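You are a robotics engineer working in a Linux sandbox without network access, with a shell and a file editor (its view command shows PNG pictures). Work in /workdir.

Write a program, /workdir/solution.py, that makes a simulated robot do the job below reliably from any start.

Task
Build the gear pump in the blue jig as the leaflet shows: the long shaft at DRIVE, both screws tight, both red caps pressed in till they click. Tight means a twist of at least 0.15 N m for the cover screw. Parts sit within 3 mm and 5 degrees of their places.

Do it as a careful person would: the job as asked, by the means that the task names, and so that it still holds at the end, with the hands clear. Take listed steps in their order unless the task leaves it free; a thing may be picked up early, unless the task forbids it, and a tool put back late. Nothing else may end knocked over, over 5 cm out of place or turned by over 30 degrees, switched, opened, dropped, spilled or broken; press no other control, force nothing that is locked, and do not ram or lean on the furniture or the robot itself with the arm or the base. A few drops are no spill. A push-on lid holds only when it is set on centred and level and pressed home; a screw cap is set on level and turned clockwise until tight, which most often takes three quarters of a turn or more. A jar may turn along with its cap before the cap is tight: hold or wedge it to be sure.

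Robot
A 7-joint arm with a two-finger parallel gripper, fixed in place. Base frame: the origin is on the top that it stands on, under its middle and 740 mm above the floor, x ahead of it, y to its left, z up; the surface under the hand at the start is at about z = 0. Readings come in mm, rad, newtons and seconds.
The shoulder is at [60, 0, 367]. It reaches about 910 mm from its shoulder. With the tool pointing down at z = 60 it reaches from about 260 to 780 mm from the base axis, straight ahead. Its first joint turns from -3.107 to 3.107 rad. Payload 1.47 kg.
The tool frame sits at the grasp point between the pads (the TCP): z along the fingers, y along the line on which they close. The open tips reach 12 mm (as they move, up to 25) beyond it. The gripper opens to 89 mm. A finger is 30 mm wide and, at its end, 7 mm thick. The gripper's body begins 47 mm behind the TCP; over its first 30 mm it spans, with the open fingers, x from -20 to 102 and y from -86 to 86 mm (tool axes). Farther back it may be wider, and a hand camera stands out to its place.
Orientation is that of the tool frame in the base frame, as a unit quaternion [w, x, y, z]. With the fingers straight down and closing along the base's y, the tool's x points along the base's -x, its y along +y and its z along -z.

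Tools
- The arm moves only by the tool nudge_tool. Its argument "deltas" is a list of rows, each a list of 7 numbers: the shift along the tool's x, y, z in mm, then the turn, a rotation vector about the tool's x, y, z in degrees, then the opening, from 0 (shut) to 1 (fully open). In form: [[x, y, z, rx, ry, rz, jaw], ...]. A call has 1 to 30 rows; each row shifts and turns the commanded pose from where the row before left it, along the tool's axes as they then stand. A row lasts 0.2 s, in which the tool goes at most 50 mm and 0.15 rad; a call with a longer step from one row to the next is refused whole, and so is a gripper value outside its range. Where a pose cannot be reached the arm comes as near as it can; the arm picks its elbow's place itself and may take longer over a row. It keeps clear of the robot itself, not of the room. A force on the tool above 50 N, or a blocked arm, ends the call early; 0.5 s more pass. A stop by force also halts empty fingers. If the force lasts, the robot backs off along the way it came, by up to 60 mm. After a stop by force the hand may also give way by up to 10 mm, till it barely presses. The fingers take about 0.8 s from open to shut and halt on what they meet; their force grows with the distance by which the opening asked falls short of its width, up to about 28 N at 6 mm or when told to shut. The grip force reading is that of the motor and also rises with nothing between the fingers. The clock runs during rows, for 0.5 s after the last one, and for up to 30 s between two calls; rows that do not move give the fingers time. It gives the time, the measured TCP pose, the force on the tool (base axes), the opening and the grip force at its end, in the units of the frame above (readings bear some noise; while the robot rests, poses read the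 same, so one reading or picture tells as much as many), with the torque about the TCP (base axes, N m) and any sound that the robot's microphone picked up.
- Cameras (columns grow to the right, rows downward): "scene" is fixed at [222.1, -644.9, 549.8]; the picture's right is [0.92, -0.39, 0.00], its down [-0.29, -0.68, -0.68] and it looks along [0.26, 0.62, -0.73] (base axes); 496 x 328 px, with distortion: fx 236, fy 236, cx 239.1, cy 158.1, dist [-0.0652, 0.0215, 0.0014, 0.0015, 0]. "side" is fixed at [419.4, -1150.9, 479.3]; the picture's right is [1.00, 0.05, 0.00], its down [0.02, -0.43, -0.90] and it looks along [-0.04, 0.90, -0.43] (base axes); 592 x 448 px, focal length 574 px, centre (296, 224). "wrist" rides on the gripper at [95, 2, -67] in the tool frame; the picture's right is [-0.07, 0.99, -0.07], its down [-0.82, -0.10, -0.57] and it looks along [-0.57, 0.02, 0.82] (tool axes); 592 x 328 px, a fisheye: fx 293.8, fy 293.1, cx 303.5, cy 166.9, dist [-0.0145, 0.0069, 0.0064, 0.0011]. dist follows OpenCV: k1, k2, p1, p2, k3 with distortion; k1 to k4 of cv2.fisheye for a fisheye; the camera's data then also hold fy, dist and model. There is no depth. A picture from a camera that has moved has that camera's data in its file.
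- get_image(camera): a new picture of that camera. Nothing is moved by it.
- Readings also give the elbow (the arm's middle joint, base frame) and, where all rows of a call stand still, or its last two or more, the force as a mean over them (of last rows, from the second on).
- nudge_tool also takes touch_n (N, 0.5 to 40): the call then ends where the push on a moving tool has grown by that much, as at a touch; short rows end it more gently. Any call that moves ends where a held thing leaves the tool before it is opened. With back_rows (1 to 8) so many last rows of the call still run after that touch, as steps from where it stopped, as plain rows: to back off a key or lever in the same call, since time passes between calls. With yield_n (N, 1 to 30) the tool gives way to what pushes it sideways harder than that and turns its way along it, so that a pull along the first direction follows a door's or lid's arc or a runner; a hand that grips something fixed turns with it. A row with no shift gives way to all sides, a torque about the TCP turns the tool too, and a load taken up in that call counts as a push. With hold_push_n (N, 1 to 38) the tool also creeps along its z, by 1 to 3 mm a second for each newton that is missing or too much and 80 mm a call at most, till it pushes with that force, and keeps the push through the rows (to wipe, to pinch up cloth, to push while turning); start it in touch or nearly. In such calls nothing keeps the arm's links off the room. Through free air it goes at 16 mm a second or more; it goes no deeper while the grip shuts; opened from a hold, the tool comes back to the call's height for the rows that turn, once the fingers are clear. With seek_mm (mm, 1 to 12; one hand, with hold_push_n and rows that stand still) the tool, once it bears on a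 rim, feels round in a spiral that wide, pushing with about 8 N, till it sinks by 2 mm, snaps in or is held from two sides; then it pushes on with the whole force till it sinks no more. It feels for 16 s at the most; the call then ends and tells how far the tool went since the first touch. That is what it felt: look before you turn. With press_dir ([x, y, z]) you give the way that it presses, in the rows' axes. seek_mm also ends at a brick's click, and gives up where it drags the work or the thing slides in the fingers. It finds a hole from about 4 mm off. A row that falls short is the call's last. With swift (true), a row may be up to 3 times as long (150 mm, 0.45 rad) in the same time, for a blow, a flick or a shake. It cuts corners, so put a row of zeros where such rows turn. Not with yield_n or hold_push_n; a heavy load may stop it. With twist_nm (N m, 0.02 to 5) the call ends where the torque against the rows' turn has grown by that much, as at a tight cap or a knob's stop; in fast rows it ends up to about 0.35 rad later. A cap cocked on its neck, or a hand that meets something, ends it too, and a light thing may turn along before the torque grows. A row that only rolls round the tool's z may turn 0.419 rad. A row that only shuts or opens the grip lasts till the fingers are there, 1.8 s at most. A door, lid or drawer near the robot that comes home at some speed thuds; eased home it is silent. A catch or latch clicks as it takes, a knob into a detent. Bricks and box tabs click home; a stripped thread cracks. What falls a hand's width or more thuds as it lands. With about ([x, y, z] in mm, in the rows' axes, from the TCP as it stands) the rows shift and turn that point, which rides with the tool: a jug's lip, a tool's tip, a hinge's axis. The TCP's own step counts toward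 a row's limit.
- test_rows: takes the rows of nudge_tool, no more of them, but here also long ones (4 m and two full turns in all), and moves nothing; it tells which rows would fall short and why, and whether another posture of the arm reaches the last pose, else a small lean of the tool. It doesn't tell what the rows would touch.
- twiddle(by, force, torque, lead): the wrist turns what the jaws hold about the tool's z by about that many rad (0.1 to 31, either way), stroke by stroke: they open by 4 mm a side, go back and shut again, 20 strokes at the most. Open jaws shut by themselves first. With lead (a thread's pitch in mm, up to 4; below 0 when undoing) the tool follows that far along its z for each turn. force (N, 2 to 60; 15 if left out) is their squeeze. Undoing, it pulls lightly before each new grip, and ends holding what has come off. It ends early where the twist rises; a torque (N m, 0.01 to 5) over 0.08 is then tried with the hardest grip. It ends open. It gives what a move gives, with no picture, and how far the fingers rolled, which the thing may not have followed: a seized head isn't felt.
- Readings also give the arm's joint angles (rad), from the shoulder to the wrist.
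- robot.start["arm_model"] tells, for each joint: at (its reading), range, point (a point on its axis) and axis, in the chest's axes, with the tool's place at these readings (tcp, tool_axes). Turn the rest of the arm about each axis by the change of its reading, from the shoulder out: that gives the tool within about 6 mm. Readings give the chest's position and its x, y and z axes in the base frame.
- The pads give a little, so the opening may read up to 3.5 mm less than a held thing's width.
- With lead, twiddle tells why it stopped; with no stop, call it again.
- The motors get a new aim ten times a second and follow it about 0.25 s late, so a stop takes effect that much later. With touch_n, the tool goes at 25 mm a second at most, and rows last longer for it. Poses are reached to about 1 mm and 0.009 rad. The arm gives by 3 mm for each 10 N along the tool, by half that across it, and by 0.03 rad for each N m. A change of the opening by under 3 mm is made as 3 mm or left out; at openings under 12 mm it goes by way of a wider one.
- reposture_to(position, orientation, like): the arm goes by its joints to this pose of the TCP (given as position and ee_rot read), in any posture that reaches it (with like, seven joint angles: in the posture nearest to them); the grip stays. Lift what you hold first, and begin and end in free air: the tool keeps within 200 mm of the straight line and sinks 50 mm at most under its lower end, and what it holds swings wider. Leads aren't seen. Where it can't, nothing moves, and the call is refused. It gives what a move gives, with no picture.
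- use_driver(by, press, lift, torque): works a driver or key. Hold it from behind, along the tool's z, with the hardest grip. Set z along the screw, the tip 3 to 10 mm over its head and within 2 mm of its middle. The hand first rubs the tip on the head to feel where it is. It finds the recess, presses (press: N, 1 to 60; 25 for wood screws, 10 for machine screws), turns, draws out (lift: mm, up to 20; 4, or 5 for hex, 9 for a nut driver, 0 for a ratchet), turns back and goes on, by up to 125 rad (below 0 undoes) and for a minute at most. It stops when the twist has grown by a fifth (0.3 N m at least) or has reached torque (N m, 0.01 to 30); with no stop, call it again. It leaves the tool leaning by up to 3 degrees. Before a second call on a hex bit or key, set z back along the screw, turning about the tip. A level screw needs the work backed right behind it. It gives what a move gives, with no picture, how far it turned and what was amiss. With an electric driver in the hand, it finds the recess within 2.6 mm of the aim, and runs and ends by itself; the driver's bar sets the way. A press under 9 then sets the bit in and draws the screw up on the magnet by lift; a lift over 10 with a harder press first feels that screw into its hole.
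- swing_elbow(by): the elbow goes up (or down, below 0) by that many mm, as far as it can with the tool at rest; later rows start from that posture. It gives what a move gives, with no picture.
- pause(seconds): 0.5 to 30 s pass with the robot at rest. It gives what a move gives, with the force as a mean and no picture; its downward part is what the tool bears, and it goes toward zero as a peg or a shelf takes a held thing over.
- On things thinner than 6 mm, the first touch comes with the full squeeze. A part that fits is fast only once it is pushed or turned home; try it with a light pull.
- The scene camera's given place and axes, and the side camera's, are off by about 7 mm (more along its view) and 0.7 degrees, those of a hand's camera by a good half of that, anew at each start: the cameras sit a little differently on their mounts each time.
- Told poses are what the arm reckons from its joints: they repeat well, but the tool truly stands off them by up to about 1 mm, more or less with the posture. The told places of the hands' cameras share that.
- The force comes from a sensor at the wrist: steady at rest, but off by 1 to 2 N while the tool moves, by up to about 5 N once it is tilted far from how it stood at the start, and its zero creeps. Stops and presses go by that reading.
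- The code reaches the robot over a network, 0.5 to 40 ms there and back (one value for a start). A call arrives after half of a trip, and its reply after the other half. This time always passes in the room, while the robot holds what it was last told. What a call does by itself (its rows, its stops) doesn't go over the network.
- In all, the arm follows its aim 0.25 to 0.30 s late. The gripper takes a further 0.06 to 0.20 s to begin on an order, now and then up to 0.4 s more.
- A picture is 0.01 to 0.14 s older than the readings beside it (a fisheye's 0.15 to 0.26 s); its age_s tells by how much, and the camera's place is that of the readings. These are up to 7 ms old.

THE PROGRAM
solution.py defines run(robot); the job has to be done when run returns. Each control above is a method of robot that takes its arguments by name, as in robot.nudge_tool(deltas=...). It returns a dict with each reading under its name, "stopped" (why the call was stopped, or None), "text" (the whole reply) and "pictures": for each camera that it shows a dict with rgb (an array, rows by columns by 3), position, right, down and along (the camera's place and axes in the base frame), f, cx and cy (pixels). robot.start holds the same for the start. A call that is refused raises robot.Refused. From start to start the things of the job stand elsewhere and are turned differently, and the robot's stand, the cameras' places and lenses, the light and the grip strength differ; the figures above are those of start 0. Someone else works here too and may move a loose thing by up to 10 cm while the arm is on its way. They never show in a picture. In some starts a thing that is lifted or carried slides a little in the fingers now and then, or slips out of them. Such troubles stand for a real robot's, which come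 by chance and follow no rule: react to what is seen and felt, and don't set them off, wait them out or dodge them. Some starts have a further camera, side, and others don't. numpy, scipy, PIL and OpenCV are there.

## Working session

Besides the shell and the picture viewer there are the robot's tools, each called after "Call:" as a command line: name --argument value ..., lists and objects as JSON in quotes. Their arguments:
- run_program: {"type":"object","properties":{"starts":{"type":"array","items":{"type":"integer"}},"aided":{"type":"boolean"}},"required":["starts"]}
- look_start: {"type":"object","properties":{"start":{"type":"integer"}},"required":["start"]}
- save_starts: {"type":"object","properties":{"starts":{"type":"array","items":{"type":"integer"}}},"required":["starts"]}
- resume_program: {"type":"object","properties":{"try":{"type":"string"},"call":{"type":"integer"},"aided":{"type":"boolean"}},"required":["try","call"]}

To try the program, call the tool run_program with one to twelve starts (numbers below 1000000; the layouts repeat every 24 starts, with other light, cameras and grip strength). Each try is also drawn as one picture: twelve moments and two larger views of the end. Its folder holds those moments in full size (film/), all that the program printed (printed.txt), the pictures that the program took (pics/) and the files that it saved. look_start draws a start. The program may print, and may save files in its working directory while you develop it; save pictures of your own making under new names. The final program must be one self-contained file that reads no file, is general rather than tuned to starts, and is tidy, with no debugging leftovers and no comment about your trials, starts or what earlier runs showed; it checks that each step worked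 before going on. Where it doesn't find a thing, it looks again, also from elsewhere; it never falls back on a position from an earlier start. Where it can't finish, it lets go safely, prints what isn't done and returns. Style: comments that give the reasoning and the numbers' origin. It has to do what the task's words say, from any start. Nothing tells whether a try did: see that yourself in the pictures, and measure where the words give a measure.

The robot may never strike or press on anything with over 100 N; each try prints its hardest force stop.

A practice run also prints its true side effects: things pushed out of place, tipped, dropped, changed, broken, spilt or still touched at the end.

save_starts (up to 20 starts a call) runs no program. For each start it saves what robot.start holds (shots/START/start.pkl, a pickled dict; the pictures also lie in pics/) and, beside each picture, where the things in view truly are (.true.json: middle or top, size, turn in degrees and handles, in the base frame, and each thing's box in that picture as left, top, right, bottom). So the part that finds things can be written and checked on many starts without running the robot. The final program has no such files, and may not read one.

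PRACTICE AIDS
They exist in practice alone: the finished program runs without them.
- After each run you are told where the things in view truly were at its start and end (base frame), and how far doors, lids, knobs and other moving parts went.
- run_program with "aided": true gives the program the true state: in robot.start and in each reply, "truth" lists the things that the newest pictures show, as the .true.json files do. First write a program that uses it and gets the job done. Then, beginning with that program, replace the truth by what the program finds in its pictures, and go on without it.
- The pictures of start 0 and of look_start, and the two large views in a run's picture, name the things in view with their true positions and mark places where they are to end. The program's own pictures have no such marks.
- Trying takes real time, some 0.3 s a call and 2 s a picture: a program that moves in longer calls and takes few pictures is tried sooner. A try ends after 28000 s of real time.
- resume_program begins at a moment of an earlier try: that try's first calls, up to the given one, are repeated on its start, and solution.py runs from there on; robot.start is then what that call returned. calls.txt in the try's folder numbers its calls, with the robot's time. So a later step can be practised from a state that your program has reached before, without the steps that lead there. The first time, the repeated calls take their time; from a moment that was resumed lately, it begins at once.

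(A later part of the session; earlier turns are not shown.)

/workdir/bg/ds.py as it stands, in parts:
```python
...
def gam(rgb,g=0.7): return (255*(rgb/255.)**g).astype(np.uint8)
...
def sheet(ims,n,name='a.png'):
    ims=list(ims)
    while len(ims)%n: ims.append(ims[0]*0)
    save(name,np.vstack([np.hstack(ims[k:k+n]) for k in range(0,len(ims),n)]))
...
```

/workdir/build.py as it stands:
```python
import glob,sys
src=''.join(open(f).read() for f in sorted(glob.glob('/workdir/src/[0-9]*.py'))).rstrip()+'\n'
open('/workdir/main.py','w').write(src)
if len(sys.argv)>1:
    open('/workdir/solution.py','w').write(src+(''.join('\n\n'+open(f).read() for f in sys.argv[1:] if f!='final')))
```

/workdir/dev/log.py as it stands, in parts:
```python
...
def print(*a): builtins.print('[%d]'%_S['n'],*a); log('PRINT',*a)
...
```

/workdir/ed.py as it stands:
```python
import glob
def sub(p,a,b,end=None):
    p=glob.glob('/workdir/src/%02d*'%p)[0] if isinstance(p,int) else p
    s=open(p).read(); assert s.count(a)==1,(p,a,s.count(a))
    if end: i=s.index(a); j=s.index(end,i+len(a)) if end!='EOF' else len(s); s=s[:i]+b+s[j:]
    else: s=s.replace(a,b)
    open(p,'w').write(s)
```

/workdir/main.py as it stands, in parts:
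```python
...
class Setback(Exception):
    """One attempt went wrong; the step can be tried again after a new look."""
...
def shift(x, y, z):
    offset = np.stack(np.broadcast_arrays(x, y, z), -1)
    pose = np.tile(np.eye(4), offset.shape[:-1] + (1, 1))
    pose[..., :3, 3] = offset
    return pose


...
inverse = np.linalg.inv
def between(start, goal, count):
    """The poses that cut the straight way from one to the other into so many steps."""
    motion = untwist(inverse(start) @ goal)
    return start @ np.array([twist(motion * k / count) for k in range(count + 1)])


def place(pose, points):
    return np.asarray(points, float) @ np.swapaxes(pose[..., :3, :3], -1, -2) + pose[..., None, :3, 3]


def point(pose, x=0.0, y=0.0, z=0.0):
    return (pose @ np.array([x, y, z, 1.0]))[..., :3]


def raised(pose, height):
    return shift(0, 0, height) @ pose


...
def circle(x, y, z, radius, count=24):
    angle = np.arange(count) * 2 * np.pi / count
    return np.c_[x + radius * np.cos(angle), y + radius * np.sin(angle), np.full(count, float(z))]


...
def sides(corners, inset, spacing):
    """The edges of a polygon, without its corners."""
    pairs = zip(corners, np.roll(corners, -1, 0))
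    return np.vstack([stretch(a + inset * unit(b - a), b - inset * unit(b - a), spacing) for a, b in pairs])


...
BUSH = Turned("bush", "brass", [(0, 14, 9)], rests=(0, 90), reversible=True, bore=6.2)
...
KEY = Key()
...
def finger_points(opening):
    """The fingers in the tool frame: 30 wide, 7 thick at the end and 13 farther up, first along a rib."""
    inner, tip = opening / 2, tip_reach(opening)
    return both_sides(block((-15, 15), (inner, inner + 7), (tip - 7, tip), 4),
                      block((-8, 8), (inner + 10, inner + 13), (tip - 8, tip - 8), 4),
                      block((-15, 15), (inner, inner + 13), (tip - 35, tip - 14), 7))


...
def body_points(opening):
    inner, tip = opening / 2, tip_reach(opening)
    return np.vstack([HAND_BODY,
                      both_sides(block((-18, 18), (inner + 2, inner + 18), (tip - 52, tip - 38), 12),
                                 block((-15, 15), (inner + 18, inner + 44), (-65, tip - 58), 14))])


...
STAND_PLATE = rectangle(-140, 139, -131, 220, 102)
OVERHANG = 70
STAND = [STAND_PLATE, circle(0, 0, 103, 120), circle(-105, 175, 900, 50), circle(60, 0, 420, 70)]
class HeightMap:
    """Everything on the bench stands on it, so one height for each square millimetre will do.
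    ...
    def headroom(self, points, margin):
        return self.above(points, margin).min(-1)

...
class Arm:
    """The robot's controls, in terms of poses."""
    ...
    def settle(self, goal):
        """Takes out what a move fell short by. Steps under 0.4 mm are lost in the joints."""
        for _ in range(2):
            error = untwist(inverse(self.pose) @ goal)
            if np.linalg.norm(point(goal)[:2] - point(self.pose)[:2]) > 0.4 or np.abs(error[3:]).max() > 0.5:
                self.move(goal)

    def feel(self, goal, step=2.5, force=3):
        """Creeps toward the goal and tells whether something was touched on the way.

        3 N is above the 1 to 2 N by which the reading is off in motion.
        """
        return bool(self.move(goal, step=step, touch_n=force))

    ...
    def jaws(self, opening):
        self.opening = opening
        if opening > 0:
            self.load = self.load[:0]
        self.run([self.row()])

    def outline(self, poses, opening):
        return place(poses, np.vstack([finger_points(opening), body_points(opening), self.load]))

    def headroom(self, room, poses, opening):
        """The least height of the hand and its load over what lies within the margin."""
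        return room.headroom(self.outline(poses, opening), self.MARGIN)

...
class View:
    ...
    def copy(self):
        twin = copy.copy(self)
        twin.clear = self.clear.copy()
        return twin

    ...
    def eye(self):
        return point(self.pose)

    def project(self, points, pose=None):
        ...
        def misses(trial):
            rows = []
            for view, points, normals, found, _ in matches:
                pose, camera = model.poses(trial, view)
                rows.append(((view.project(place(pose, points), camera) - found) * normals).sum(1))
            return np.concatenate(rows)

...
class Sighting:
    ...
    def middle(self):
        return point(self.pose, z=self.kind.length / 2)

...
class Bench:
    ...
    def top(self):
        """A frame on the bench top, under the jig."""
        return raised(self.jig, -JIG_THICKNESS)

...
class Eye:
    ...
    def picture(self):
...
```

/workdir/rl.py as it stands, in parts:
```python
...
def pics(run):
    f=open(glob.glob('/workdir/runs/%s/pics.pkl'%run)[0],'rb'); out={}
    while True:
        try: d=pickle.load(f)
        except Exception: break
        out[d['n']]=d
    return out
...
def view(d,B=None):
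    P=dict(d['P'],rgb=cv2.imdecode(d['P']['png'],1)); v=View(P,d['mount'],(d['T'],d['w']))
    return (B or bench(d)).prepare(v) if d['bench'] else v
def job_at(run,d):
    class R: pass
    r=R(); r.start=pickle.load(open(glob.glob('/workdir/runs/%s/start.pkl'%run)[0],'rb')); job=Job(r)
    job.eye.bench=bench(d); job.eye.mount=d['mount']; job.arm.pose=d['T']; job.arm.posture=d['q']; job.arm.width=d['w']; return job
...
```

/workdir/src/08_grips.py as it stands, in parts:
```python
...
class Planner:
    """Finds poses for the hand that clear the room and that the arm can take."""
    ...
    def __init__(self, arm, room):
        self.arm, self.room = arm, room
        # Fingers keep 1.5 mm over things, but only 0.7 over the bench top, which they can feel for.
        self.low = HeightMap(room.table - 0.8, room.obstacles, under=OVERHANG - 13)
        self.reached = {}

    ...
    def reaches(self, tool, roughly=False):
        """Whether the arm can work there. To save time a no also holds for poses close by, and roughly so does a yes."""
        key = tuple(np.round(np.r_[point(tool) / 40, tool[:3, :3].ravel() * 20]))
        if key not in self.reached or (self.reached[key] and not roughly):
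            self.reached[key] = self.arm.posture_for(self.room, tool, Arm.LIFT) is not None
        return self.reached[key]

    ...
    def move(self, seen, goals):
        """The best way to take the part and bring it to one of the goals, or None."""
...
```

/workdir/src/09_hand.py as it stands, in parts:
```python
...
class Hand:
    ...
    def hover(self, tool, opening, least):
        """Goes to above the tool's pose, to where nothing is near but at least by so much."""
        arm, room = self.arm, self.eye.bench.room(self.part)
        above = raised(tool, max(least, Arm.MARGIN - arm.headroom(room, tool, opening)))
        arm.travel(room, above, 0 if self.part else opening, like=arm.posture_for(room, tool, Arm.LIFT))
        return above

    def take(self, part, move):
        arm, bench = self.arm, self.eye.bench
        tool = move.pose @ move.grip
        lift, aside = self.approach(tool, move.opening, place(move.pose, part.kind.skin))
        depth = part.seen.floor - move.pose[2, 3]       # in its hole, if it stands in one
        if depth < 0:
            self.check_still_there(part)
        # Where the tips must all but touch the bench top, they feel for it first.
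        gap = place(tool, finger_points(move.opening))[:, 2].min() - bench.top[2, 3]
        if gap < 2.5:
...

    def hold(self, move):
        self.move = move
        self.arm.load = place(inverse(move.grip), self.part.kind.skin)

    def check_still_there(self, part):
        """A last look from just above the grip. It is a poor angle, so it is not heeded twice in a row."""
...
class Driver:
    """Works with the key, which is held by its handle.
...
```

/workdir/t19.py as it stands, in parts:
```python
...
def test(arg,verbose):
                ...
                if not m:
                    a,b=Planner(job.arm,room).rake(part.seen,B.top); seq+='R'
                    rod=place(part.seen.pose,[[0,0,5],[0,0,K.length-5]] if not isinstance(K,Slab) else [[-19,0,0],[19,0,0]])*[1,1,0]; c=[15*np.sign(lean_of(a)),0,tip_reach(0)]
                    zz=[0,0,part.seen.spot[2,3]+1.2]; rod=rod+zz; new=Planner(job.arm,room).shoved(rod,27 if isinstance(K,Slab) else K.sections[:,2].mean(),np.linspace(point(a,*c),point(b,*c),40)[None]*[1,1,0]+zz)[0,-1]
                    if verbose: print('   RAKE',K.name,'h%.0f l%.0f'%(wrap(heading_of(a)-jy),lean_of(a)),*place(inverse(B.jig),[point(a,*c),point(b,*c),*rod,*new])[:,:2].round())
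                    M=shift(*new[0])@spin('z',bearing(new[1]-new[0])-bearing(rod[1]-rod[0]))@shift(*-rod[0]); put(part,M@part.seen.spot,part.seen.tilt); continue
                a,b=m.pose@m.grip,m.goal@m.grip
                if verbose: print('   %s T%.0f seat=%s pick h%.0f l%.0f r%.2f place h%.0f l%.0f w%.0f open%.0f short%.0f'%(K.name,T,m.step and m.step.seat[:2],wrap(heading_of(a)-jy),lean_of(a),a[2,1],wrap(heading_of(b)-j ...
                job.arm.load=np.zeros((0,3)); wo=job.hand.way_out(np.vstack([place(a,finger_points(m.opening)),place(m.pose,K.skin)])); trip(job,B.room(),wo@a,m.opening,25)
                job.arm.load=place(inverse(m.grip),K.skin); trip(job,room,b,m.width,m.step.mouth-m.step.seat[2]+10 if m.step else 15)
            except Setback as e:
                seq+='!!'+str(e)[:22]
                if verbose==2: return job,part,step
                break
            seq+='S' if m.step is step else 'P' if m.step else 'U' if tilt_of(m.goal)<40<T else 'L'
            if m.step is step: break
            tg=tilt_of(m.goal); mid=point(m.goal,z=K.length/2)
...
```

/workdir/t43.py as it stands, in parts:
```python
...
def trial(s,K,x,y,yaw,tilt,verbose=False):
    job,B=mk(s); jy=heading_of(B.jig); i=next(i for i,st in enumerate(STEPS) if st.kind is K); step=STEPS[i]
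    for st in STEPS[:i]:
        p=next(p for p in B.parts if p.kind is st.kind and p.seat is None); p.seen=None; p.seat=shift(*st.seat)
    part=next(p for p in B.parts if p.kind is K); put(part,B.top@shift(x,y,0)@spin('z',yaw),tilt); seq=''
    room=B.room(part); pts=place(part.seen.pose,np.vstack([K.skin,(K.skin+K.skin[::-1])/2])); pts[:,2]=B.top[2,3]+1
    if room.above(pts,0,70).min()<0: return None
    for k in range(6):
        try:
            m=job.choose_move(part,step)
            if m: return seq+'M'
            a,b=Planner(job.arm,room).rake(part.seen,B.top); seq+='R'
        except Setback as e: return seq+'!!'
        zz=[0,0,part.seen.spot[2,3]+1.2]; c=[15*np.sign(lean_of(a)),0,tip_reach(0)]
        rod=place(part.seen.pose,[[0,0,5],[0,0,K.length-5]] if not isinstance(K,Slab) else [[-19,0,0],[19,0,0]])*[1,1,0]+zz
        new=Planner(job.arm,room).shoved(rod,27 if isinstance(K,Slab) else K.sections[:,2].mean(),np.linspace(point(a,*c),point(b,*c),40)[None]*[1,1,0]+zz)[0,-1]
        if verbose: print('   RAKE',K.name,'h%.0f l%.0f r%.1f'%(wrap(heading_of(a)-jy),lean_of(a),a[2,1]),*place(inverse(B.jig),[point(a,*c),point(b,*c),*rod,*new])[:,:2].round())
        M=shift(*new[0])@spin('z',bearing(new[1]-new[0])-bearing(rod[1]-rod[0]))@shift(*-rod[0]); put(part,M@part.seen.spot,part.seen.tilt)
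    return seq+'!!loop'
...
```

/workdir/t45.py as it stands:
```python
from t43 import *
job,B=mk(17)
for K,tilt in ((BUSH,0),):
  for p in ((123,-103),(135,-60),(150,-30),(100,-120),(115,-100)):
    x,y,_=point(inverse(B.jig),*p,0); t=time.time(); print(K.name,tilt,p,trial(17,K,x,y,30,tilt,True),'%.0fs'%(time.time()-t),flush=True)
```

```bash
cd /workdir && cat > /tmp/e.py <<'EOF'
from ed import sub
sub(9,'''    def take(self, part, move):
''','''    def way_out(self, tool, opening, others=np.zeros((0, 3))):
        """A lift and a level shift, mostly none, that bring the hand and the other points out from under the stand's plate."""
        room, stand, hand = self.eye.bench.room(), HeightMap(-100, STAND), self.arm.outline(tool, opening)
        points = np.vstack([hand, others])
        points = points[points[:, 2] < STAND_PLATE[0, 2]]
        if not len(points) or stand.headroom(points, 3) > 0:
            return 25, np.eye(4)

        def clearance(way):
            poses = raised(between(np.eye(4), way[1], 20), way[0])
            return min(0, room.above(place(poses, hand), 1.6, OVERHANG - 4).min())

        asides = [shift(*end) for distance in range(10, 160, 10) for end in circle(0, 0, 0, distance, 24)]
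        return max(((lift, aside) for aside in asides if stand.headroom(place(aside, points), 1.5 * Arm.MARGIN) > 0
                    for lift in (25, 6)), key=clearance)

    def approach(self, tool, opening, lift, aside):
        """Brings the empty hand to just above the pose, along the way out."""
        above = self.hover(aside @ tool, opening, 25)
        if point(aside).any():
            above = raised(tool, lift)
            self.arm.move(aside @ above, above, step=10)
        self.arm.settle(above)

    def withdraw(self, tool, lift, aside):
        lifted = raised(self.arm.pose, max(0, tool[2, 3] + lift - self.arm.height))
        self.arm.move(lifted, aside @ lifted, step=7)

    def take(self, part, move):
        tool = move.pose @ move.grip
        depth = part.seen.floor - move.pose[2, 3]       # in its hole, if it stands in one
        lift, aside = self.way_out(tool, move.opening, place(move.pose, part.kind.skin))
        self.approach(tool, move.opening, lift, aside)
        try:
            if depth < 0:
                self.check_still_there(part)
            grip = self.grasp(part, move)
            self.part, part.seen = part, None
            self.driver = Driver(self.arm, grip) if part.kind is KEY and depth > 0 else None
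            self.hold(move._replace(grip=grip))
        finally:
            self.withdraw(tool, max(lift, depth + 8), aside)

    def grasp(self, part, move):
        """Lowers the open fingers round the part and shuts them. Returns the grip as it has come out."""
        arm, bench, tool = self.arm, self.eye.bench, move.pose @ move.grip
        # Where the tips must all but touch the bench top, they feel for it first.
        gap = place(tool, finger_points(move.opening))[:, 2].min() - bench.top[2, 3]
        if gap < 2.5:
            touched = arm.feel(raised(tool, -gap - 2.5), step=4)
            blocked = arm.height > tool[2, 3] - gap + 2
            if not blocked:
                arm.move(raised(arm.pose, gap if touched else gap + 1))
        else:
            blocked = arm.feel(tool, step=5) and arm.height > tool[2, 3] + 1.5
        if blocked:
            arm.snags.append(tool)
            raise Setback("the fingers met something on their way down")
        grip = inverse(raised(move.pose, (arm.height - tool[2, 3]) * (gap < 2.5))) @ arm.pose
        arm.jaws(0)
        width = arm.width
        if not move.width - 3.5 < width < move.width + 1.5:     # the pads give by up to 3.5 mm
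            arm.jaws(move.opening)
            arm.snags.append(tool)
            if width < 1:
                bench.misses.append(part.seen)
            raise Setback(f"the jaws shut to {width:.1f} mm instead of {move.width:.1f}")
        return grip

    def rake(self, part, start, stop):
        """Shoves the part along the bench with the shut fingers."""
        arm = self.arm
        way_out = self.way_out(start, 0)
        self.approach(start, 0, *way_out)
        arm.feel(raised(start, -3.5), step=4)
        if arm.height > start[2, 3] + 1:
            arm.snags.append(start)
            self.withdraw(start, *way_out)
            raise Setback("the fingers met something on their way down")
        arm.move(raised(arm.pose, 1.5))
        arm.feel(raised(stop, arm.height - stop[2, 3]), step=4, force=6)
        part.seen, part.where = None, part.where + 0.7 * (point(stop) - point(start))
        self.withdraw(arm.pose, *self.way_out(arm.pose, 0))

''','    def hold(self')
sub(8,'''        # Fingers keep 1.5 mm over things, but only 0.7 over the bench top, which they can feel for.
''','''        # Fingers keep 1.5 mm over things, but only 0.7 over the bench top, which they can feel for.
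        # Under the stand's plate the hand needs room to lift a little.
''')
sub('t19.py',"wo=job.hand.way_out(np.vstack([place(a,finger_points(m.opening)),place(m.pose,K.skin)]))","wo=job.hand.way_out(a,m.opening,place(m.pose,K.skin))[1]")
sub('t43.py',"            if m: return seq+'M'\n","            if m: w=job.hand.way_out(m.pose@m.grip,m.opening,place(m.pose,K.skin)); return seq+'M',w[0],point(w[1])\n")
sub('t43.py',"seq+='R'\n","seq+='R'; w=job.hand.way_out(a,0); print('    way',w[0],point(w[1]),B.room().above(place(raised(between(np.eye(4),w[1],20),w[0]),job.arm.outline(a,0)),1.6,66).min())\n")
EOF
PYTHONPATH=. python3 /tmp/e.py; python3 build.py; sed -i 's/((123,-103),.*):/((123,-103),(135,-60),(60,-135),(140,-135),(160,-100)):/' t45.py; python3 t45.py; cat dev/x4.py; cat dev/cands.txt; grep -n "" runs/041_start41/calls.txt | sed -n 172,186p | cut -c1-100
```

```text
    way 6 [60.  0.  0.] 7.199999999999999
   RAKE bush h52 l-55 r0.3 [-395.  -59.] [-320. -122.] [-382.  -72.] [-382.  -72.] [-311. -133.] [-311. -133.]
bush 0 (123, -103) ('RM', 25, array([0., 0., 0.])) 19s
    way 25 [50.  0.  0.] 26.2
   RAKE bush h72 l-55 r0.5 [-398.  -50.] [-398.   49.] [-400.  -31.] [-400.  -31.] [-395.   62.] [-395.   62.]
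bush 0 (135, -60) ('RM', 25, array([0., 0., 0.])) 23s
bush 0 (60, -135) ('M', 6, array([ -0., -40.,   0.])) 6s
bush 0 (140, -135) ('M', 25, array([  8., -29.,   0.])) 9s
bush 0 (160, -100) ('M', 25, array([30.,  0.,  0.])) 9s
import glob
def _pics(run):
    f=open('/workdir/runs/%s/pics.pkl'%run,'rb')
    while True:
        try: d=pickle.load(f)
        except Exception: return
        yield d
def run(robot):
    p=np.array(robot.start['position'])
    best=min(((np.linalg.norm(point(d['T'])-p),r,d['n']) for r in open('/workdir/dev/cands.txt').read().split() for d in _pics(r)))
    print('resume',best); d=next(d for d in _pics(best[1]) if d['n']==best[2]); _S['n']=d['n']
    spy=Spy(robot); spy.start=pickle.load(open('/workdir/runs/%s/start.pkl'%best[1],'rb')); pickle.dump(spy.start,open('start.pkl','wb'))
    job=Job(spy); a=job.arm; a.take(robot.start); a.opening=a.width if a.width>1 else 0
    b=d['bench']; B=job.eye.bench=Bench(b['jig'],b['leaflet']); B.pump=b['pump']; job.eye.mount=d['mount']
    job.eye.shut_view=View(dict(d['P'],rgb=cv2.imdecode(d['P']['png'],1)),d['mount'],(d['T'],d['w']))
    for p,(n,s,seat) in zip(B.parts,b['parts']):
        p.seat=seat
        if s:
            p.seen=Sighting.__new__(Sighting); p.seen.kind=p.kind; p.seen.pose,p.seen.spot,p.seen.tilt,p.seen.floor=s; p.where=p.seen.middle
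        if seat is not None:
            step=min((s for s in STEPS if s.kind is p.kind),key=lambda s:np.linalg.norm(point(seat)-s.seat)); job.placed[step]=p
            if p.kind is not SCREW: job.done.add(step)
    old=job.fit; had=set(job.placed)
    job.fit=lambda step: None if step in had else old(step)
    job.eye.set_up=lambda: None
    _S['cap']=robot.start['time']+1500
    if ONLY_KEY: had|=set(CAP_STEPS)
    try:
        try: job.build(); print('built')
        except CannotFinish as e: print('STOP',e)
        job.retire()
    except Exception: print(''.join(l for l in traceback.format_exc().splitlines(True) if '^^' not in l and '~~' not in l)[-700:])
ONLY_KEY=True
032_start24 032_start28 032_start31 032_start36
172:172 249.5 s nudge_tool
173:173 250.5 s nudge_tool
174:174 251.4 s nudge_tool
175:175 252.2 s nudge_tool
176:176 252.2 s get_image
177:177 254.7 s reposture_to
178:178 255.7 s nudge_tool
179:179 256.4 s nudge_tool
180:180 256.5 s get_image
181:181 262.6 s reposture_to
182:182 263.5 s nudge_tool
183:183 264.3 s nudge_tool
184:184 264.3 s get_image
185:185 265.8 s nudge_tool
186:186 270.3 s reposture_to
```

```bash
cd /workdir && echo "041_start41" > dev/cands.txt && sed -i "s/_S\['cap'\]=robot.start\['time'\]+1500/_S['cap']=robot.start['time']+CAP_S/; s/^ONLY_KEY=True/ONLY_KEY=True; CAP_S=260/" dev/x4.py && python3 build.py dev/log.py dev/x4.py
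```

```text
(no output)
```

Call:
resume_program --try "041_start41" --call 183

```text
start 41: the program ran to its end; ended at 537 s after 90 calls; force stops 0; side effects: none; picture: runs/042_start41/film.png
truly, at the start (base frame, mm): pump end plate middle [359.0, -396.0, 2.0], turned -75.0 degrees; pump housing middle [434.0, -157.0, 2.0], turned -46.0 degrees; drive gear middle [455.0, -533.0, 26.0], turned -38.0 degrees; idler gear middle [558.0, -617.0, 13.0], turned 94.0 degrees; pump cover middle [591.0, -248.0, 1.0], turned 159.0 degrees; bearing bush middle [447.0, -363.0, 0.0], turned 8.0 degrees; pump dowel middle [576.0, -403.0, 18.0], turned -39.0 degrees; bearing bush middle [204.0, -134.0, 0.0], turned -9.0 degrees; pump dowel middle [610.0, -431.0, 18.0], turned -39.0 degrees; cover screw middle [594.0, -491.0, -2.0], turned 19.0 degrees; cover screw middle [479.0, -495.0, -2.0], turned -159.0 degrees; port cap middle [470.0, -428.0, 1.0], turned -124.0 degrees; port cap middle [660.0, -356.0, 11.0], turned -39.0 degrees
truly, at the end (base frame, mm): pump end plate middle [465.0, -288.0, 12.0], turned -39.0 degrees; pump housing middle [434.0, -157.0, 2.0], turned -46.0 degrees; drive gear middle [455.0, -533.0, 26.0], turned -38.0 degrees; idler gear middle [558.0, -617.0, 13.0], turned 94.0 degrees; pump cover middle [591.0, -248.0, 1.0], turned 159.0 degrees; bearing bush middle [455.0, -280.0, 14.0], turned 11.0 degrees; pump dowel middle [576.0, -403.0, 18.0], turned -39.0 degrees; bearing bush middle [123.0, -103.0, 0.0], turned -4.0 degrees; pump dowel middle [610.0, -431.0, 18.0], turned -39.0 degrees; cover screw middle [594.0, -491.0, -2.0], turned 19.0 degrees; cover screw middle [479.0, -495.0, -2.0], turned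 -159.0 degrees; port cap middle [470.0, -428.0, 1.0], turned -124.0 degrees; port cap middle [660.0, -356.0, 11.0], turned -39.0 degrees; leaflet middle [602.0, 8.0, 125.0], turned -42.0 degrees
[0] resume (np.float64(0.0), '041_start41', 184)
[206] bush: the fingers met something on their way down
[221] bush: the fingers met something on their way down
[235] bush: the fingers met something on their way down
[249] bush: the fingers met something on their way down
[264] bush: the fingers met something on their way down
[275] in rake
    self.approach(start, 0, *way_out)
  File "solution.py", line 1949, in approach
    above = self.hover(aside @ tool, opening, 25)
  File "solution.py", line 1928, in hover
    arm.travel(room, above, 0 if self.part else opening, like=arm.posture_for(room, tool, Arm.LIFT))
  File "solution.py", line 702, in travel
    self.move(*[across[-1]] * bool(short), goal)
  File "solution.py", line 578, in move
    return self.run(rows, **options)
  File "solution.py", line 553, in run
    self.take(self.robot.nudge_tool(deltas=rows[first:first + 30], **options))
  File "solution.py", line 2573, in call
    if _S['t']>_S.get('cap',3400): raise RuntimeError('time cap')
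RuntimeError: time cap
```

```bash
cd /workdir && W=170 ./lg 042_start41 190 222; python3 rl.py 042_start41 $(grep PIC runs/042_start41/log.txt | awk '{print $1}' | head -4)
```

```text
 190 279.2 fit/find/close_views/travel [-266.9 2.4 86.3] F [0.1 0. 0.5] T 0.01 -0.03 0.03 w 0.0 
 192 280.0 fit/find/close_views/picture PIC
 192 280.0 RECOGNISE 2 views 0s bush [-380.9 -69.9 -3.] T0 ev6.1
 193 286.4 fit/find/close_views/travel/cross [-344.9 -13.6 77.8] F [0.7 -0.2 0.7] T 0.03 0.02 0.00 w 0.0 
 194 287.4 fit/find/close_views/travel [-344.8 -13.4 77.7] F [0.6 -0.2 0.3] T 0.04 0.05 0.01 w 0.0 
 196 288.1 fit/find/close_views/picture PIC
 197 293.4 fit/find/close_views/travel/cross [-318.5 -40.7 76.2] F [0.1 -0.1 0.6] T 0.03 -0.03 0.01 w 0.0 
 198 294.4 fit/find/close_views/travel [-319.2 -41.9 76.] F [0.5 0. 0.7] T 0.02 0.01 0.01 w 0.0 
 200 295.2 fit/find/close_views/picture PIC
 200 295.2 RECOGNISE 2 views 0s bush [-382. -70.2 -3.] T0 ev6.4
 200 295.2 MOVE none 14s
 201 318.6 fit/advance/rake/approach/hover/travel/cross [-335.8 -14.8 43.1] F [0.6 -0.2 0.4] T 0.02 0.01 0.00 w 0.0 
 202 319.6 fit/advance/rake/approach/hover/travel [-335.8 -14.7 43.2] F [0.5 -0.3 0.6] T 0.03 -0.02 -0.01 w 0.0 
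 203 322.4 fit/advance/rake/approach [-383.3 -51.4 24.5] F [0.6 -0.1 0.7] T 0.02 -0.02 0.00 w 0.0 
 204 323.4 fit/advance/rake/approach/settle [-382.5 -51.9 24.1] F [0.4 0.1 0.8] T 0.00 -0.06 0.03 w 0.0 
 205 324.5 fit/advance/rake/feel [-382.3 -51.8 20.3] F [0.6 0. 1.] T 0.00 -0.02 0.03 w 0.0 stopped in row 3: the force on the tool changed by as much as was asked; the co
 206 327.5 fit/advance/rake/withdraw [-335.9 -14.7 23.6] F [0.5 -0.1 0.7] T 0.01 -0.04 0.00 w 0.0 
 206 327.5 PRINT bush: the fingers met something on their way down
 207 328.8 fit/find/close_views/travel/glide [-336.1 -14.9 29.4] F [0.5 -0.1 0.7] T 0.02 -0.04 0.01 w 0.0 
 208 330.5 fit/find/close_views/travel/cross [-345.9 -14.6 78.3] F [0.4 -0.3 0.5] T 0.04 0.02 0.00 w 0.0 
 209 331.5 fit/find/close_views/travel [-345.6 -13.6 77.2] F [0.6 -0.4 0.6] T 0.06 0.03 -0.01 w 0.0 
 211 332.2 fit/find/close_views/picture PIC
 212 337.6 fit/find/close_views/travel/cross [-320.1 -41.6 76.5] F [0.4 -0.3 0.9] T 0.04 -0.04 0.00 w 0.0 
 213 338.5 fit/find/close_views/travel [-319.2 -41.9 76.4] F [0.4 0. 0.9] T 0.02 -0.02 0.03 w 0.0 
 215 339.3 fit/find/close_views/picture PIC
 215 339.3 RECOGNISE 2 views 0s bush [-382. -70.4 -3.] T-0 ev6.6
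 215 339.3 MOVE none 13s
 216 362.2 fit/advance/rake/approach/hover/travel/cross [-335.8 -14.7 43.3] F [0.8 -0.1 0.7] T 0.03 -0.01 0.00 w 0.0 
 217 363.1 fit/advance/rake/approach/hover/travel [-335.8 -14.6 43.4] F [0.9 -0.3 0.7] T 0.03 0.00 -0.01 w 0.0 
 218 365.7 fit/advance/rake/approach [-383.8 -51.9 24.4] F [0.7 -0.2 0.6] T 0.03 0.00 -0.02 w 0.0 
 219 366.7 fit/advance/rake/approach/settle [-382.7 -52.4 24.4] F [0.7 -0.3 0.5] T 0.04 0.01 -0.02 w 0.0 
 220 367.8 fit/advance/rake/feel [-383. -52.7 20.3] F [0.9 0.1 0.7] T 0.01 0.00 0.04 w 0.0 stopped in row 3: the force on the tool changed by as much as was asked; the co
 221 370.8 fit/advance/rake/withdraw [-335.7 -14. 24.4] F [0.5 0.3 0.4] T -0.02 0.00 0.06 w 0.0 
 221 370.8 PRINT bush: the fingers met something on their way down
 222 372.1 fit/find/close_views/travel/glide [-335.7 -14. 28.9] F [0.5 -0.3 0.4] T 0.05 0.00 -0.03 w 0.0 
```

View /workdir/runs/042_start41/film.png

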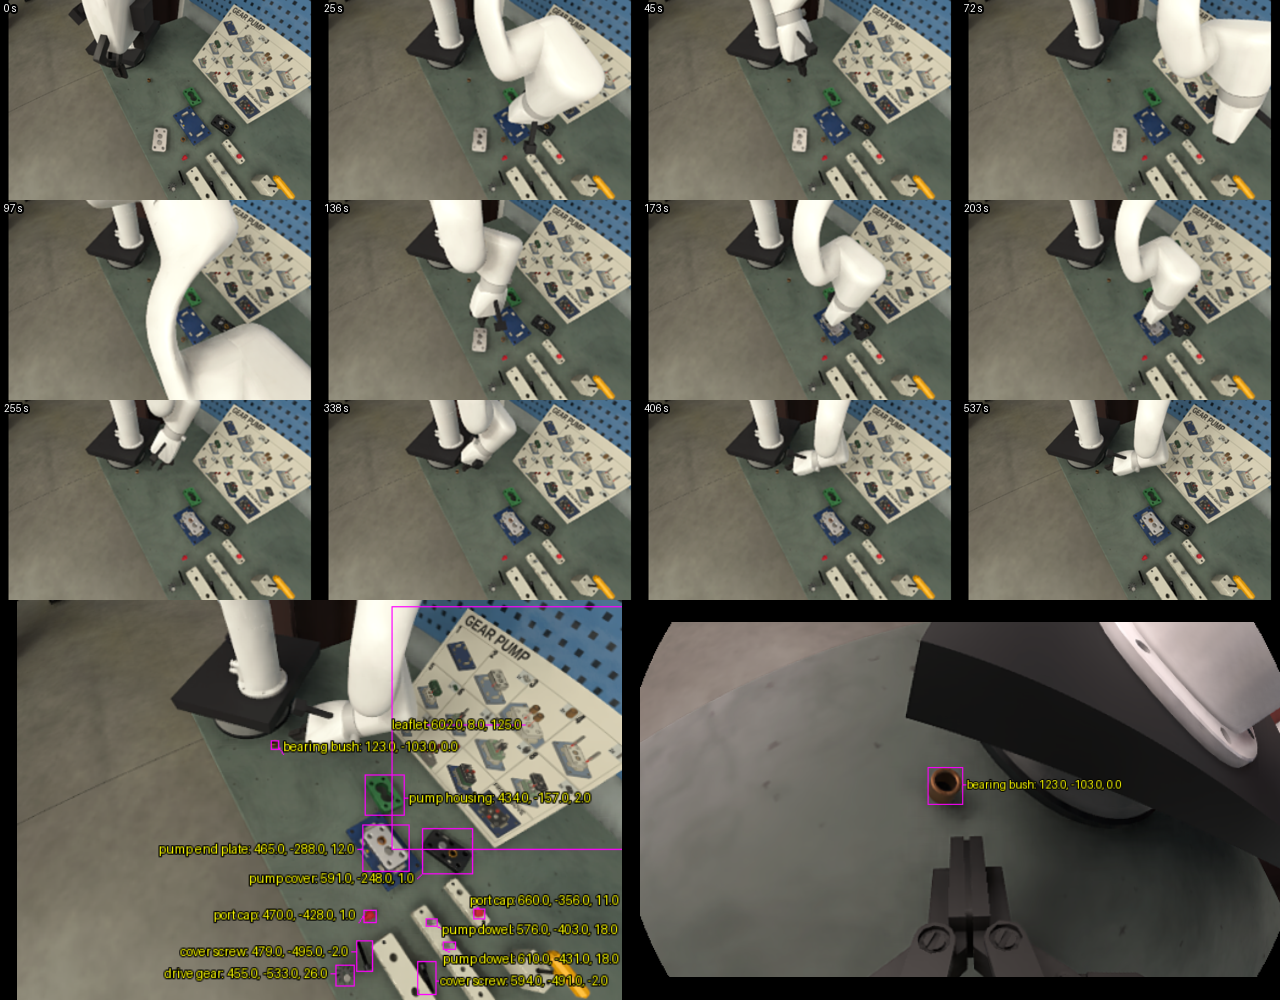

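```bash
cd /workdir && cat > t46.py <<'EOF'
from t43 import *
np.set_printoptions(precision=1)
D=pics('042_start41'); job=job_at('041_start41',D[211]); B=job.bench; part=next(p for p in B.parts if p.kind is BUSH and p.seen); room=B.room(part)
a,b=Planner(job.arm,room).rake(part.seen,B.top); print(point(a),point(inverse(B.jig)@a))
pts=np.vstack([finger_points(0),body_points(0)]); w=place(a,pts); ab=room.above(w,0,60); o=np.argsort(ab)
for k in o[:200]:
    if k>=len(finger_points(0)) or ab[k]<3: print(pts[k],w[k],ab[k].round(1))
print('nearest to foot',np.linalg.norm(w[w[:,2]<15,:2],axis=1).min())
EOF
python3 t46.py | head -20
```

```text
[133.7 -88.9  21. ] [-382.6  -52.    18.3]
[-15.   -7.   24.2] [122.6 -90.6  -6.1] 1.2
[-15.   -3.5  24.2] [121.8 -87.3  -5.1] 2.2
[-18.  -18.  -13.8] [158.3 -98.8   9.2] 16.5
[-27. -50. -47.] [ 197.5 -124.5   11. ] 18.3
[-18.  -10.  -13.8] [156.5 -91.4  11.5] 18.8
[-18.  -18.  -20.8] [164.1 -98.6  13. ] 20.3
[-18.   -2.  -13.8] [154.8 -83.9  13.9] 21.2
[-27.  -37.5 -47. ] [ 194.8 -112.9   14.6] 21.9
[-15.  -44.  -33.8] [ 179.2 -123.6   14.9] 22.2
[-18.    2.  -13.8] [153.9 -80.2  15.1] 22.3
[-18.  -10.  -20.8] [162.4 -91.2  15.4] 22.7
nearest to foot 138.68993630490417
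```

```bash
cd /workdir && cat > t47.py <<'EOF'
from rl import *
ims=[]
for run,n in (('041_start41',180),('042_start41',211),('042_start41',215),('041_start41',199)):
    d=pics(run)[n]; v=view(d); B=bench(d); im=gam(v.picture['rgb']).copy()
    for r,c in ((120,(255,255,0)),(135,(255,0,0))):
        for p in v.project(circle(0,0,B.top[2,3],r,150)): cv2.circle(im,tuple(np.round(p).astype(int).tolist()),1,c,-1)
    for z in (70,102):
        for p in v.project(sides(STAND_PLATE*[1,1,0]+[0,0,z],0,6)[:,:3]): cv2.circle(im,tuple(np.round(p).astype(int).tolist()),1,(0,255,255),-1)
    ims.append(im)
sheet(ims,2)
EOF
python3 t47.py
```

```text
(no output)
```

View /workdir/v/a.png

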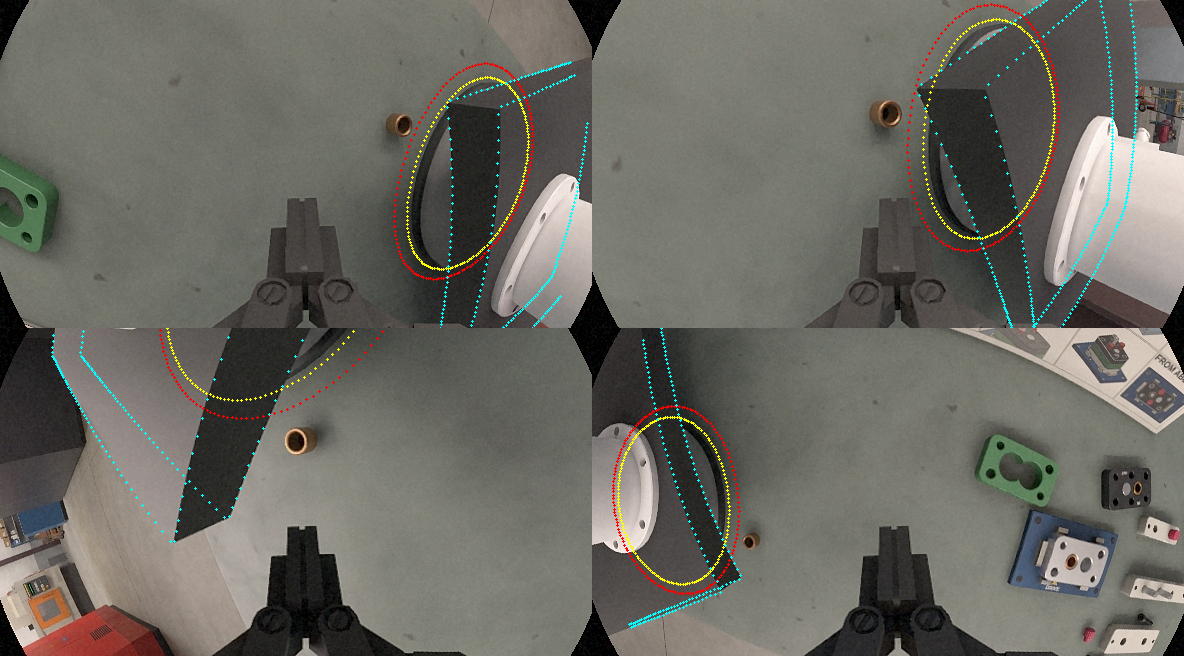

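```bash
cd /workdir && cat > /tmp/e.py <<'EOF'
from ed import sub
sub(9,'''        if arm.height > start[2, 3] + 1:
''','''        if arm.height - start[2, 3] > max(1, part.seen.middle[2] - part.seen.spot[2, 3] - 3):     # it would pass over the part
''')
sub(8,'''        for _, start, stop in sorted(options, key=lambda option: option[0]):
            if self.reaches(start)''','''        for cost, start, stop in sorted(options, key=lambda option: option[0]):
            if np.isfinite(cost) and self.reaches(start)''')
EOF
PYTHONPATH=. python3 /tmp/e.py; sed -i 's/CAP_S=260/CAP_S=200/' dev/x4.py; python3 build.py dev/log.py dev/x4.py
```

```text
(no output)
```

Call:
resume_program --try "041_start41" --call 183

```text
start 41: the program ran to its end; ended at 465 s after 125 calls; force stops 0; side effects: none; picture: runs/043_start41/film.png
truly, at the start (base frame, mm): pump end plate middle [359.0, -396.0, 2.0], turned -75.0 degrees; pump housing middle [434.0, -157.0, 2.0], turned -46.0 degrees; drive gear middle [455.0, -533.0, 26.0], turned -38.0 degrees; idler gear middle [558.0, -617.0, 13.0], turned 94.0 degrees; pump cover middle [591.0, -248.0, 1.0], turned 159.0 degrees; bearing bush middle [447.0, -363.0, 0.0], turned 8.0 degrees; pump dowel middle [576.0, -403.0, 18.0], turned -39.0 degrees; bearing bush middle [204.0, -134.0, 0.0], turned -9.0 degrees; pump dowel middle [610.0, -431.0, 18.0], turned -39.0 degrees; cover screw middle [594.0, -491.0, -2.0], turned 19.0 degrees; cover screw middle [479.0, -495.0, -2.0], turned -159.0 degrees; port cap middle [470.0, -428.0, 1.0], turned -124.0 degrees; port cap middle [660.0, -356.0, 11.0], turned -39.0 degrees
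truly, at the end (base frame, mm): pump end plate middle [464.0, -288.0, 12.0], turned -39.0 degrees; pump housing middle [434.0, -157.0, 2.0], turned -46.0 degrees; drive gear middle [455.0, -533.0, 26.0], turned -38.0 degrees; idler gear middle [558.0, -617.0, 13.0], turned 94.0 degrees; pump cover middle [591.0, -248.0, 1.0], turned 159.0 degrees; bearing bush middle [454.0, -280.0, 14.0], turned 11.0 degrees; pump dowel middle [576.0, -403.0, 18.0], turned -39.0 degrees; bearing bush middle [474.0, -296.0, 14.0], turned 8.0 degrees; pump dowel middle [610.0, -431.0, 18.0], turned -39.0 degrees; cover screw middle [594.0, -491.0, -2.0], turned 19.0 degrees; cover screw middle [479.0, -495.0, -2.0], turned -159.0 degrees; port cap middle [470.0, -428.0, 1.0], turned -124.0 degrees; port cap middle [660.0, -356.0, 11.0], turned -39.0 degrees; yellow hex key middle [753.0, -424.0, 55.0], turned -39.0 degrees; leaflet middle [602.0, 8.0, 125.0], turned -42.0 degrees
[0] resume (np.float64(0.0), '041_start41', 184)
[310] 532, in find
    views = self.close_views(centre + [0, 0, 5], bench.room(target))
  File "solution.py", line 1578, in close_views
    views += filter(None, [self.visit(self.bench.room(), poses, costs)])
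  File "solution.py", line 1368, in visit
    self.arm.travel(room, poses[k], 0)
  File "solution.py", line 702, in travel
    self.move(*[across[-1]] * bool(short), goal)
  File "solution.py", line 578, in move
    return self.run(rows, **options)
  File "solution.py", line 553, in run
    self.take(self.robot.nudge_tool(deltas=rows[first:first + 30], **options))
  File "solution.py", line 2573, in call
    if _S['t']>_S.get('cap',3400): raise RuntimeError('time cap')
RuntimeError: time cap
```

```bash
cd /workdir && W=170 ./ev 041_start42 520 900 | grep -v PUMP; ./ev 041_start42 900 1500 | grep -c TURN;  W=140 ./ev 041_start42 900 1500 | grep -v "TURN\|PUMP"
```

```text
 524 721.9 LOWERED cover calls 5 off [-0.5 0.2 0.2 -0.1 -0.2 -0.1]
 532 734.9 TAMP cover -0.1
 544 749.2 RECOGNISE 2 views 1s screw [107. -4.6 -4.2] T86 ev6.5
 544 749.2 MOVE screw 1s seat=None pick h-138 l2 place h162 l2 w7.8 open14.8 short-0.0 [32.8 0. 17.6] [-22.8 -122.8 -6.1]
 573 785.9 RECOGNISE 2 views 1s screw [1. -131.1 -4.2] T85 ev7.4
 573 785.9 MOVE screw 0s seat=(33, -16, 12) pick h162 l1 place h-80 l-84 w13.0 open23.0 short8.1 [4. -0. 18.5] [32.3 -17. 17.]
 594 813.3 LOWERED screw calls 5 off [-0.1 0.3 0.1 -0.3 0.4 -0.2]
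 601 826.2 TAMP screw 5.0
 613 837.9 RECOGNISE 2 views 1s screw [335. 2.1 -4.2] T85 ev7.1
 613 837.9 MOVE screw 0s seat=(-33, 16, 12) pick h125 l-6 place h151 l-91 w13.0 open16.2 short-0.0 [-4. -0. 22.] [-34.8 14.2 17.]
 684 928.4 PRINT screw: it hangs 34.3 mm above its seat
 704 954.7 RECOGNISE 2 views 1s screw [-0.6 -132.2 -4.2] T85 ev7.3
 704 954.7 MOVE screw 0s seat=(-33, 16, 12) pick h172 l1 place h160 l-84 w13.0 open23.0 short8.1 [4. -0. 18.5] [-34.8 14.2 17.]
 788 1057.5 LOWERED screw calls 67 off [-0.3 -0.1 -6.2 -0.3 -0.2 -0.]
 795 1071.1 TAMP screw -3.7
 798 1073.8 PRINT screw: it is not in its seat (felt -3.7 mm off its height)
 806 1083.9 RECOGNISE 2 views 0s screw [-98.6 77.5 -4.2] T85 ev7.0
 814 1098.7 RECOGNISE 2 views 1s screw [-98.5 78.7 -4.2] T86 ev7.1
 814 1098.7 MOVE screw 0s seat=(-33, 16, 12) pick h127 l-5 place h160 l-91 w13.0 open23.0 short7.8 [4. 0. 20.] [-33.8 15. 17.]
 874 1174.4 LOWERED screw calls 41 off [-0.1 -0.4 -1.1 0.1 -0.5 0.1]
 880 1184.6 TAMP screw 5.0
 888 1196.0 TAMP screw 5.0
 896 1206.9 TAMP screw 4.7
75
 908 1219.0 RECOGNISE 2 views 2s hex key [308.9 75.1 52.] T-0 ev9.8
 985 1375.6 FELT [-0.4 -5.1 -3.]
1030 1458.3 FELT [-0.3 -4.3 -5.]
1129 1669.5 FELT [-0.3 -5.8 -9.]
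1129 1669.5 PRINT tightening the screws: the key has slid in the fingers and is taken anew
1142 1688.0 STOWED depth 40.8 [0.5 0.4 0.1]
1148 1698.8 TAMP screw 0.0
1160 1710.7 RECOGNISE 2 views 2s hex key [309.1 74.2 52.] T0 ev9.9
1193 1765.3 FELT [0. -0.1 0.7]
1229 1824.9 FELT [0. 0.4 -2.8]
1275 1902.8 FELT [0. 0.2 -2.5]
1324 1983.2 FELT [2.1 -1.1 -2.7]
1351 2021.0 STOWED depth 46.0 [1.9 -1. 3.3]
1358 2033.3 TAMP screw -0.3
1367 2042.4 RECOGNISE 2 views 2s hex key [309. 74.2 52.] T0 ev9.8
1375 2053.1 RECOGNISE 2 views 0s cap [149.7 69.7 8.] T0 ev6.1
1375 2053.1 MOVE cap 0s seat=(0, 17.4, 44) pick h-168 l0 place h-131 l0 w16.0 open26.0 short-0.0 [-0. -0. 15.] [-1.8 16.9 45.3]
1389 2071.7 LOWERED cap calls 3 off [0.7 -0.4 0.2 0.1 0. 0.1]
1399 2084.9 TAMP cap -0.4
1411 2097.8 RECOGNISE 2 views 1s cap [250.9 25.4 -2.] T90 ev4.3
1411 2097.8 MOVE cap 1s seat=None pick h106 l13 place h166 l13 w16.0 open26.0 short-0.0 [11.8 0. 18.6] [-9.7 -127.5 -2.]
1437 2133.1 RECOGNISE 2 views 0s cap [-1.3 -131.8 -2.] T90 ev4.3
1437 2133.1 MOVE cap 0s seat=(0, -17.4, 44) pick h166 l-1 place h-90 l-91 w16.0 open26.0 short1.3 [-2. -0. 19.1] [-1.6 -17.1 45.3]
1454 2154.7 GRIP cap tip moved [-6.5 0. -0.1]
1457 2158.9 LOWERED cap calls 3 off [0.1 0. 0.3 -0.1 0.1 0.1]
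1468 2176.6 TAMP cap -0.2
1472 2180.6 PRINT The pump is built.
```

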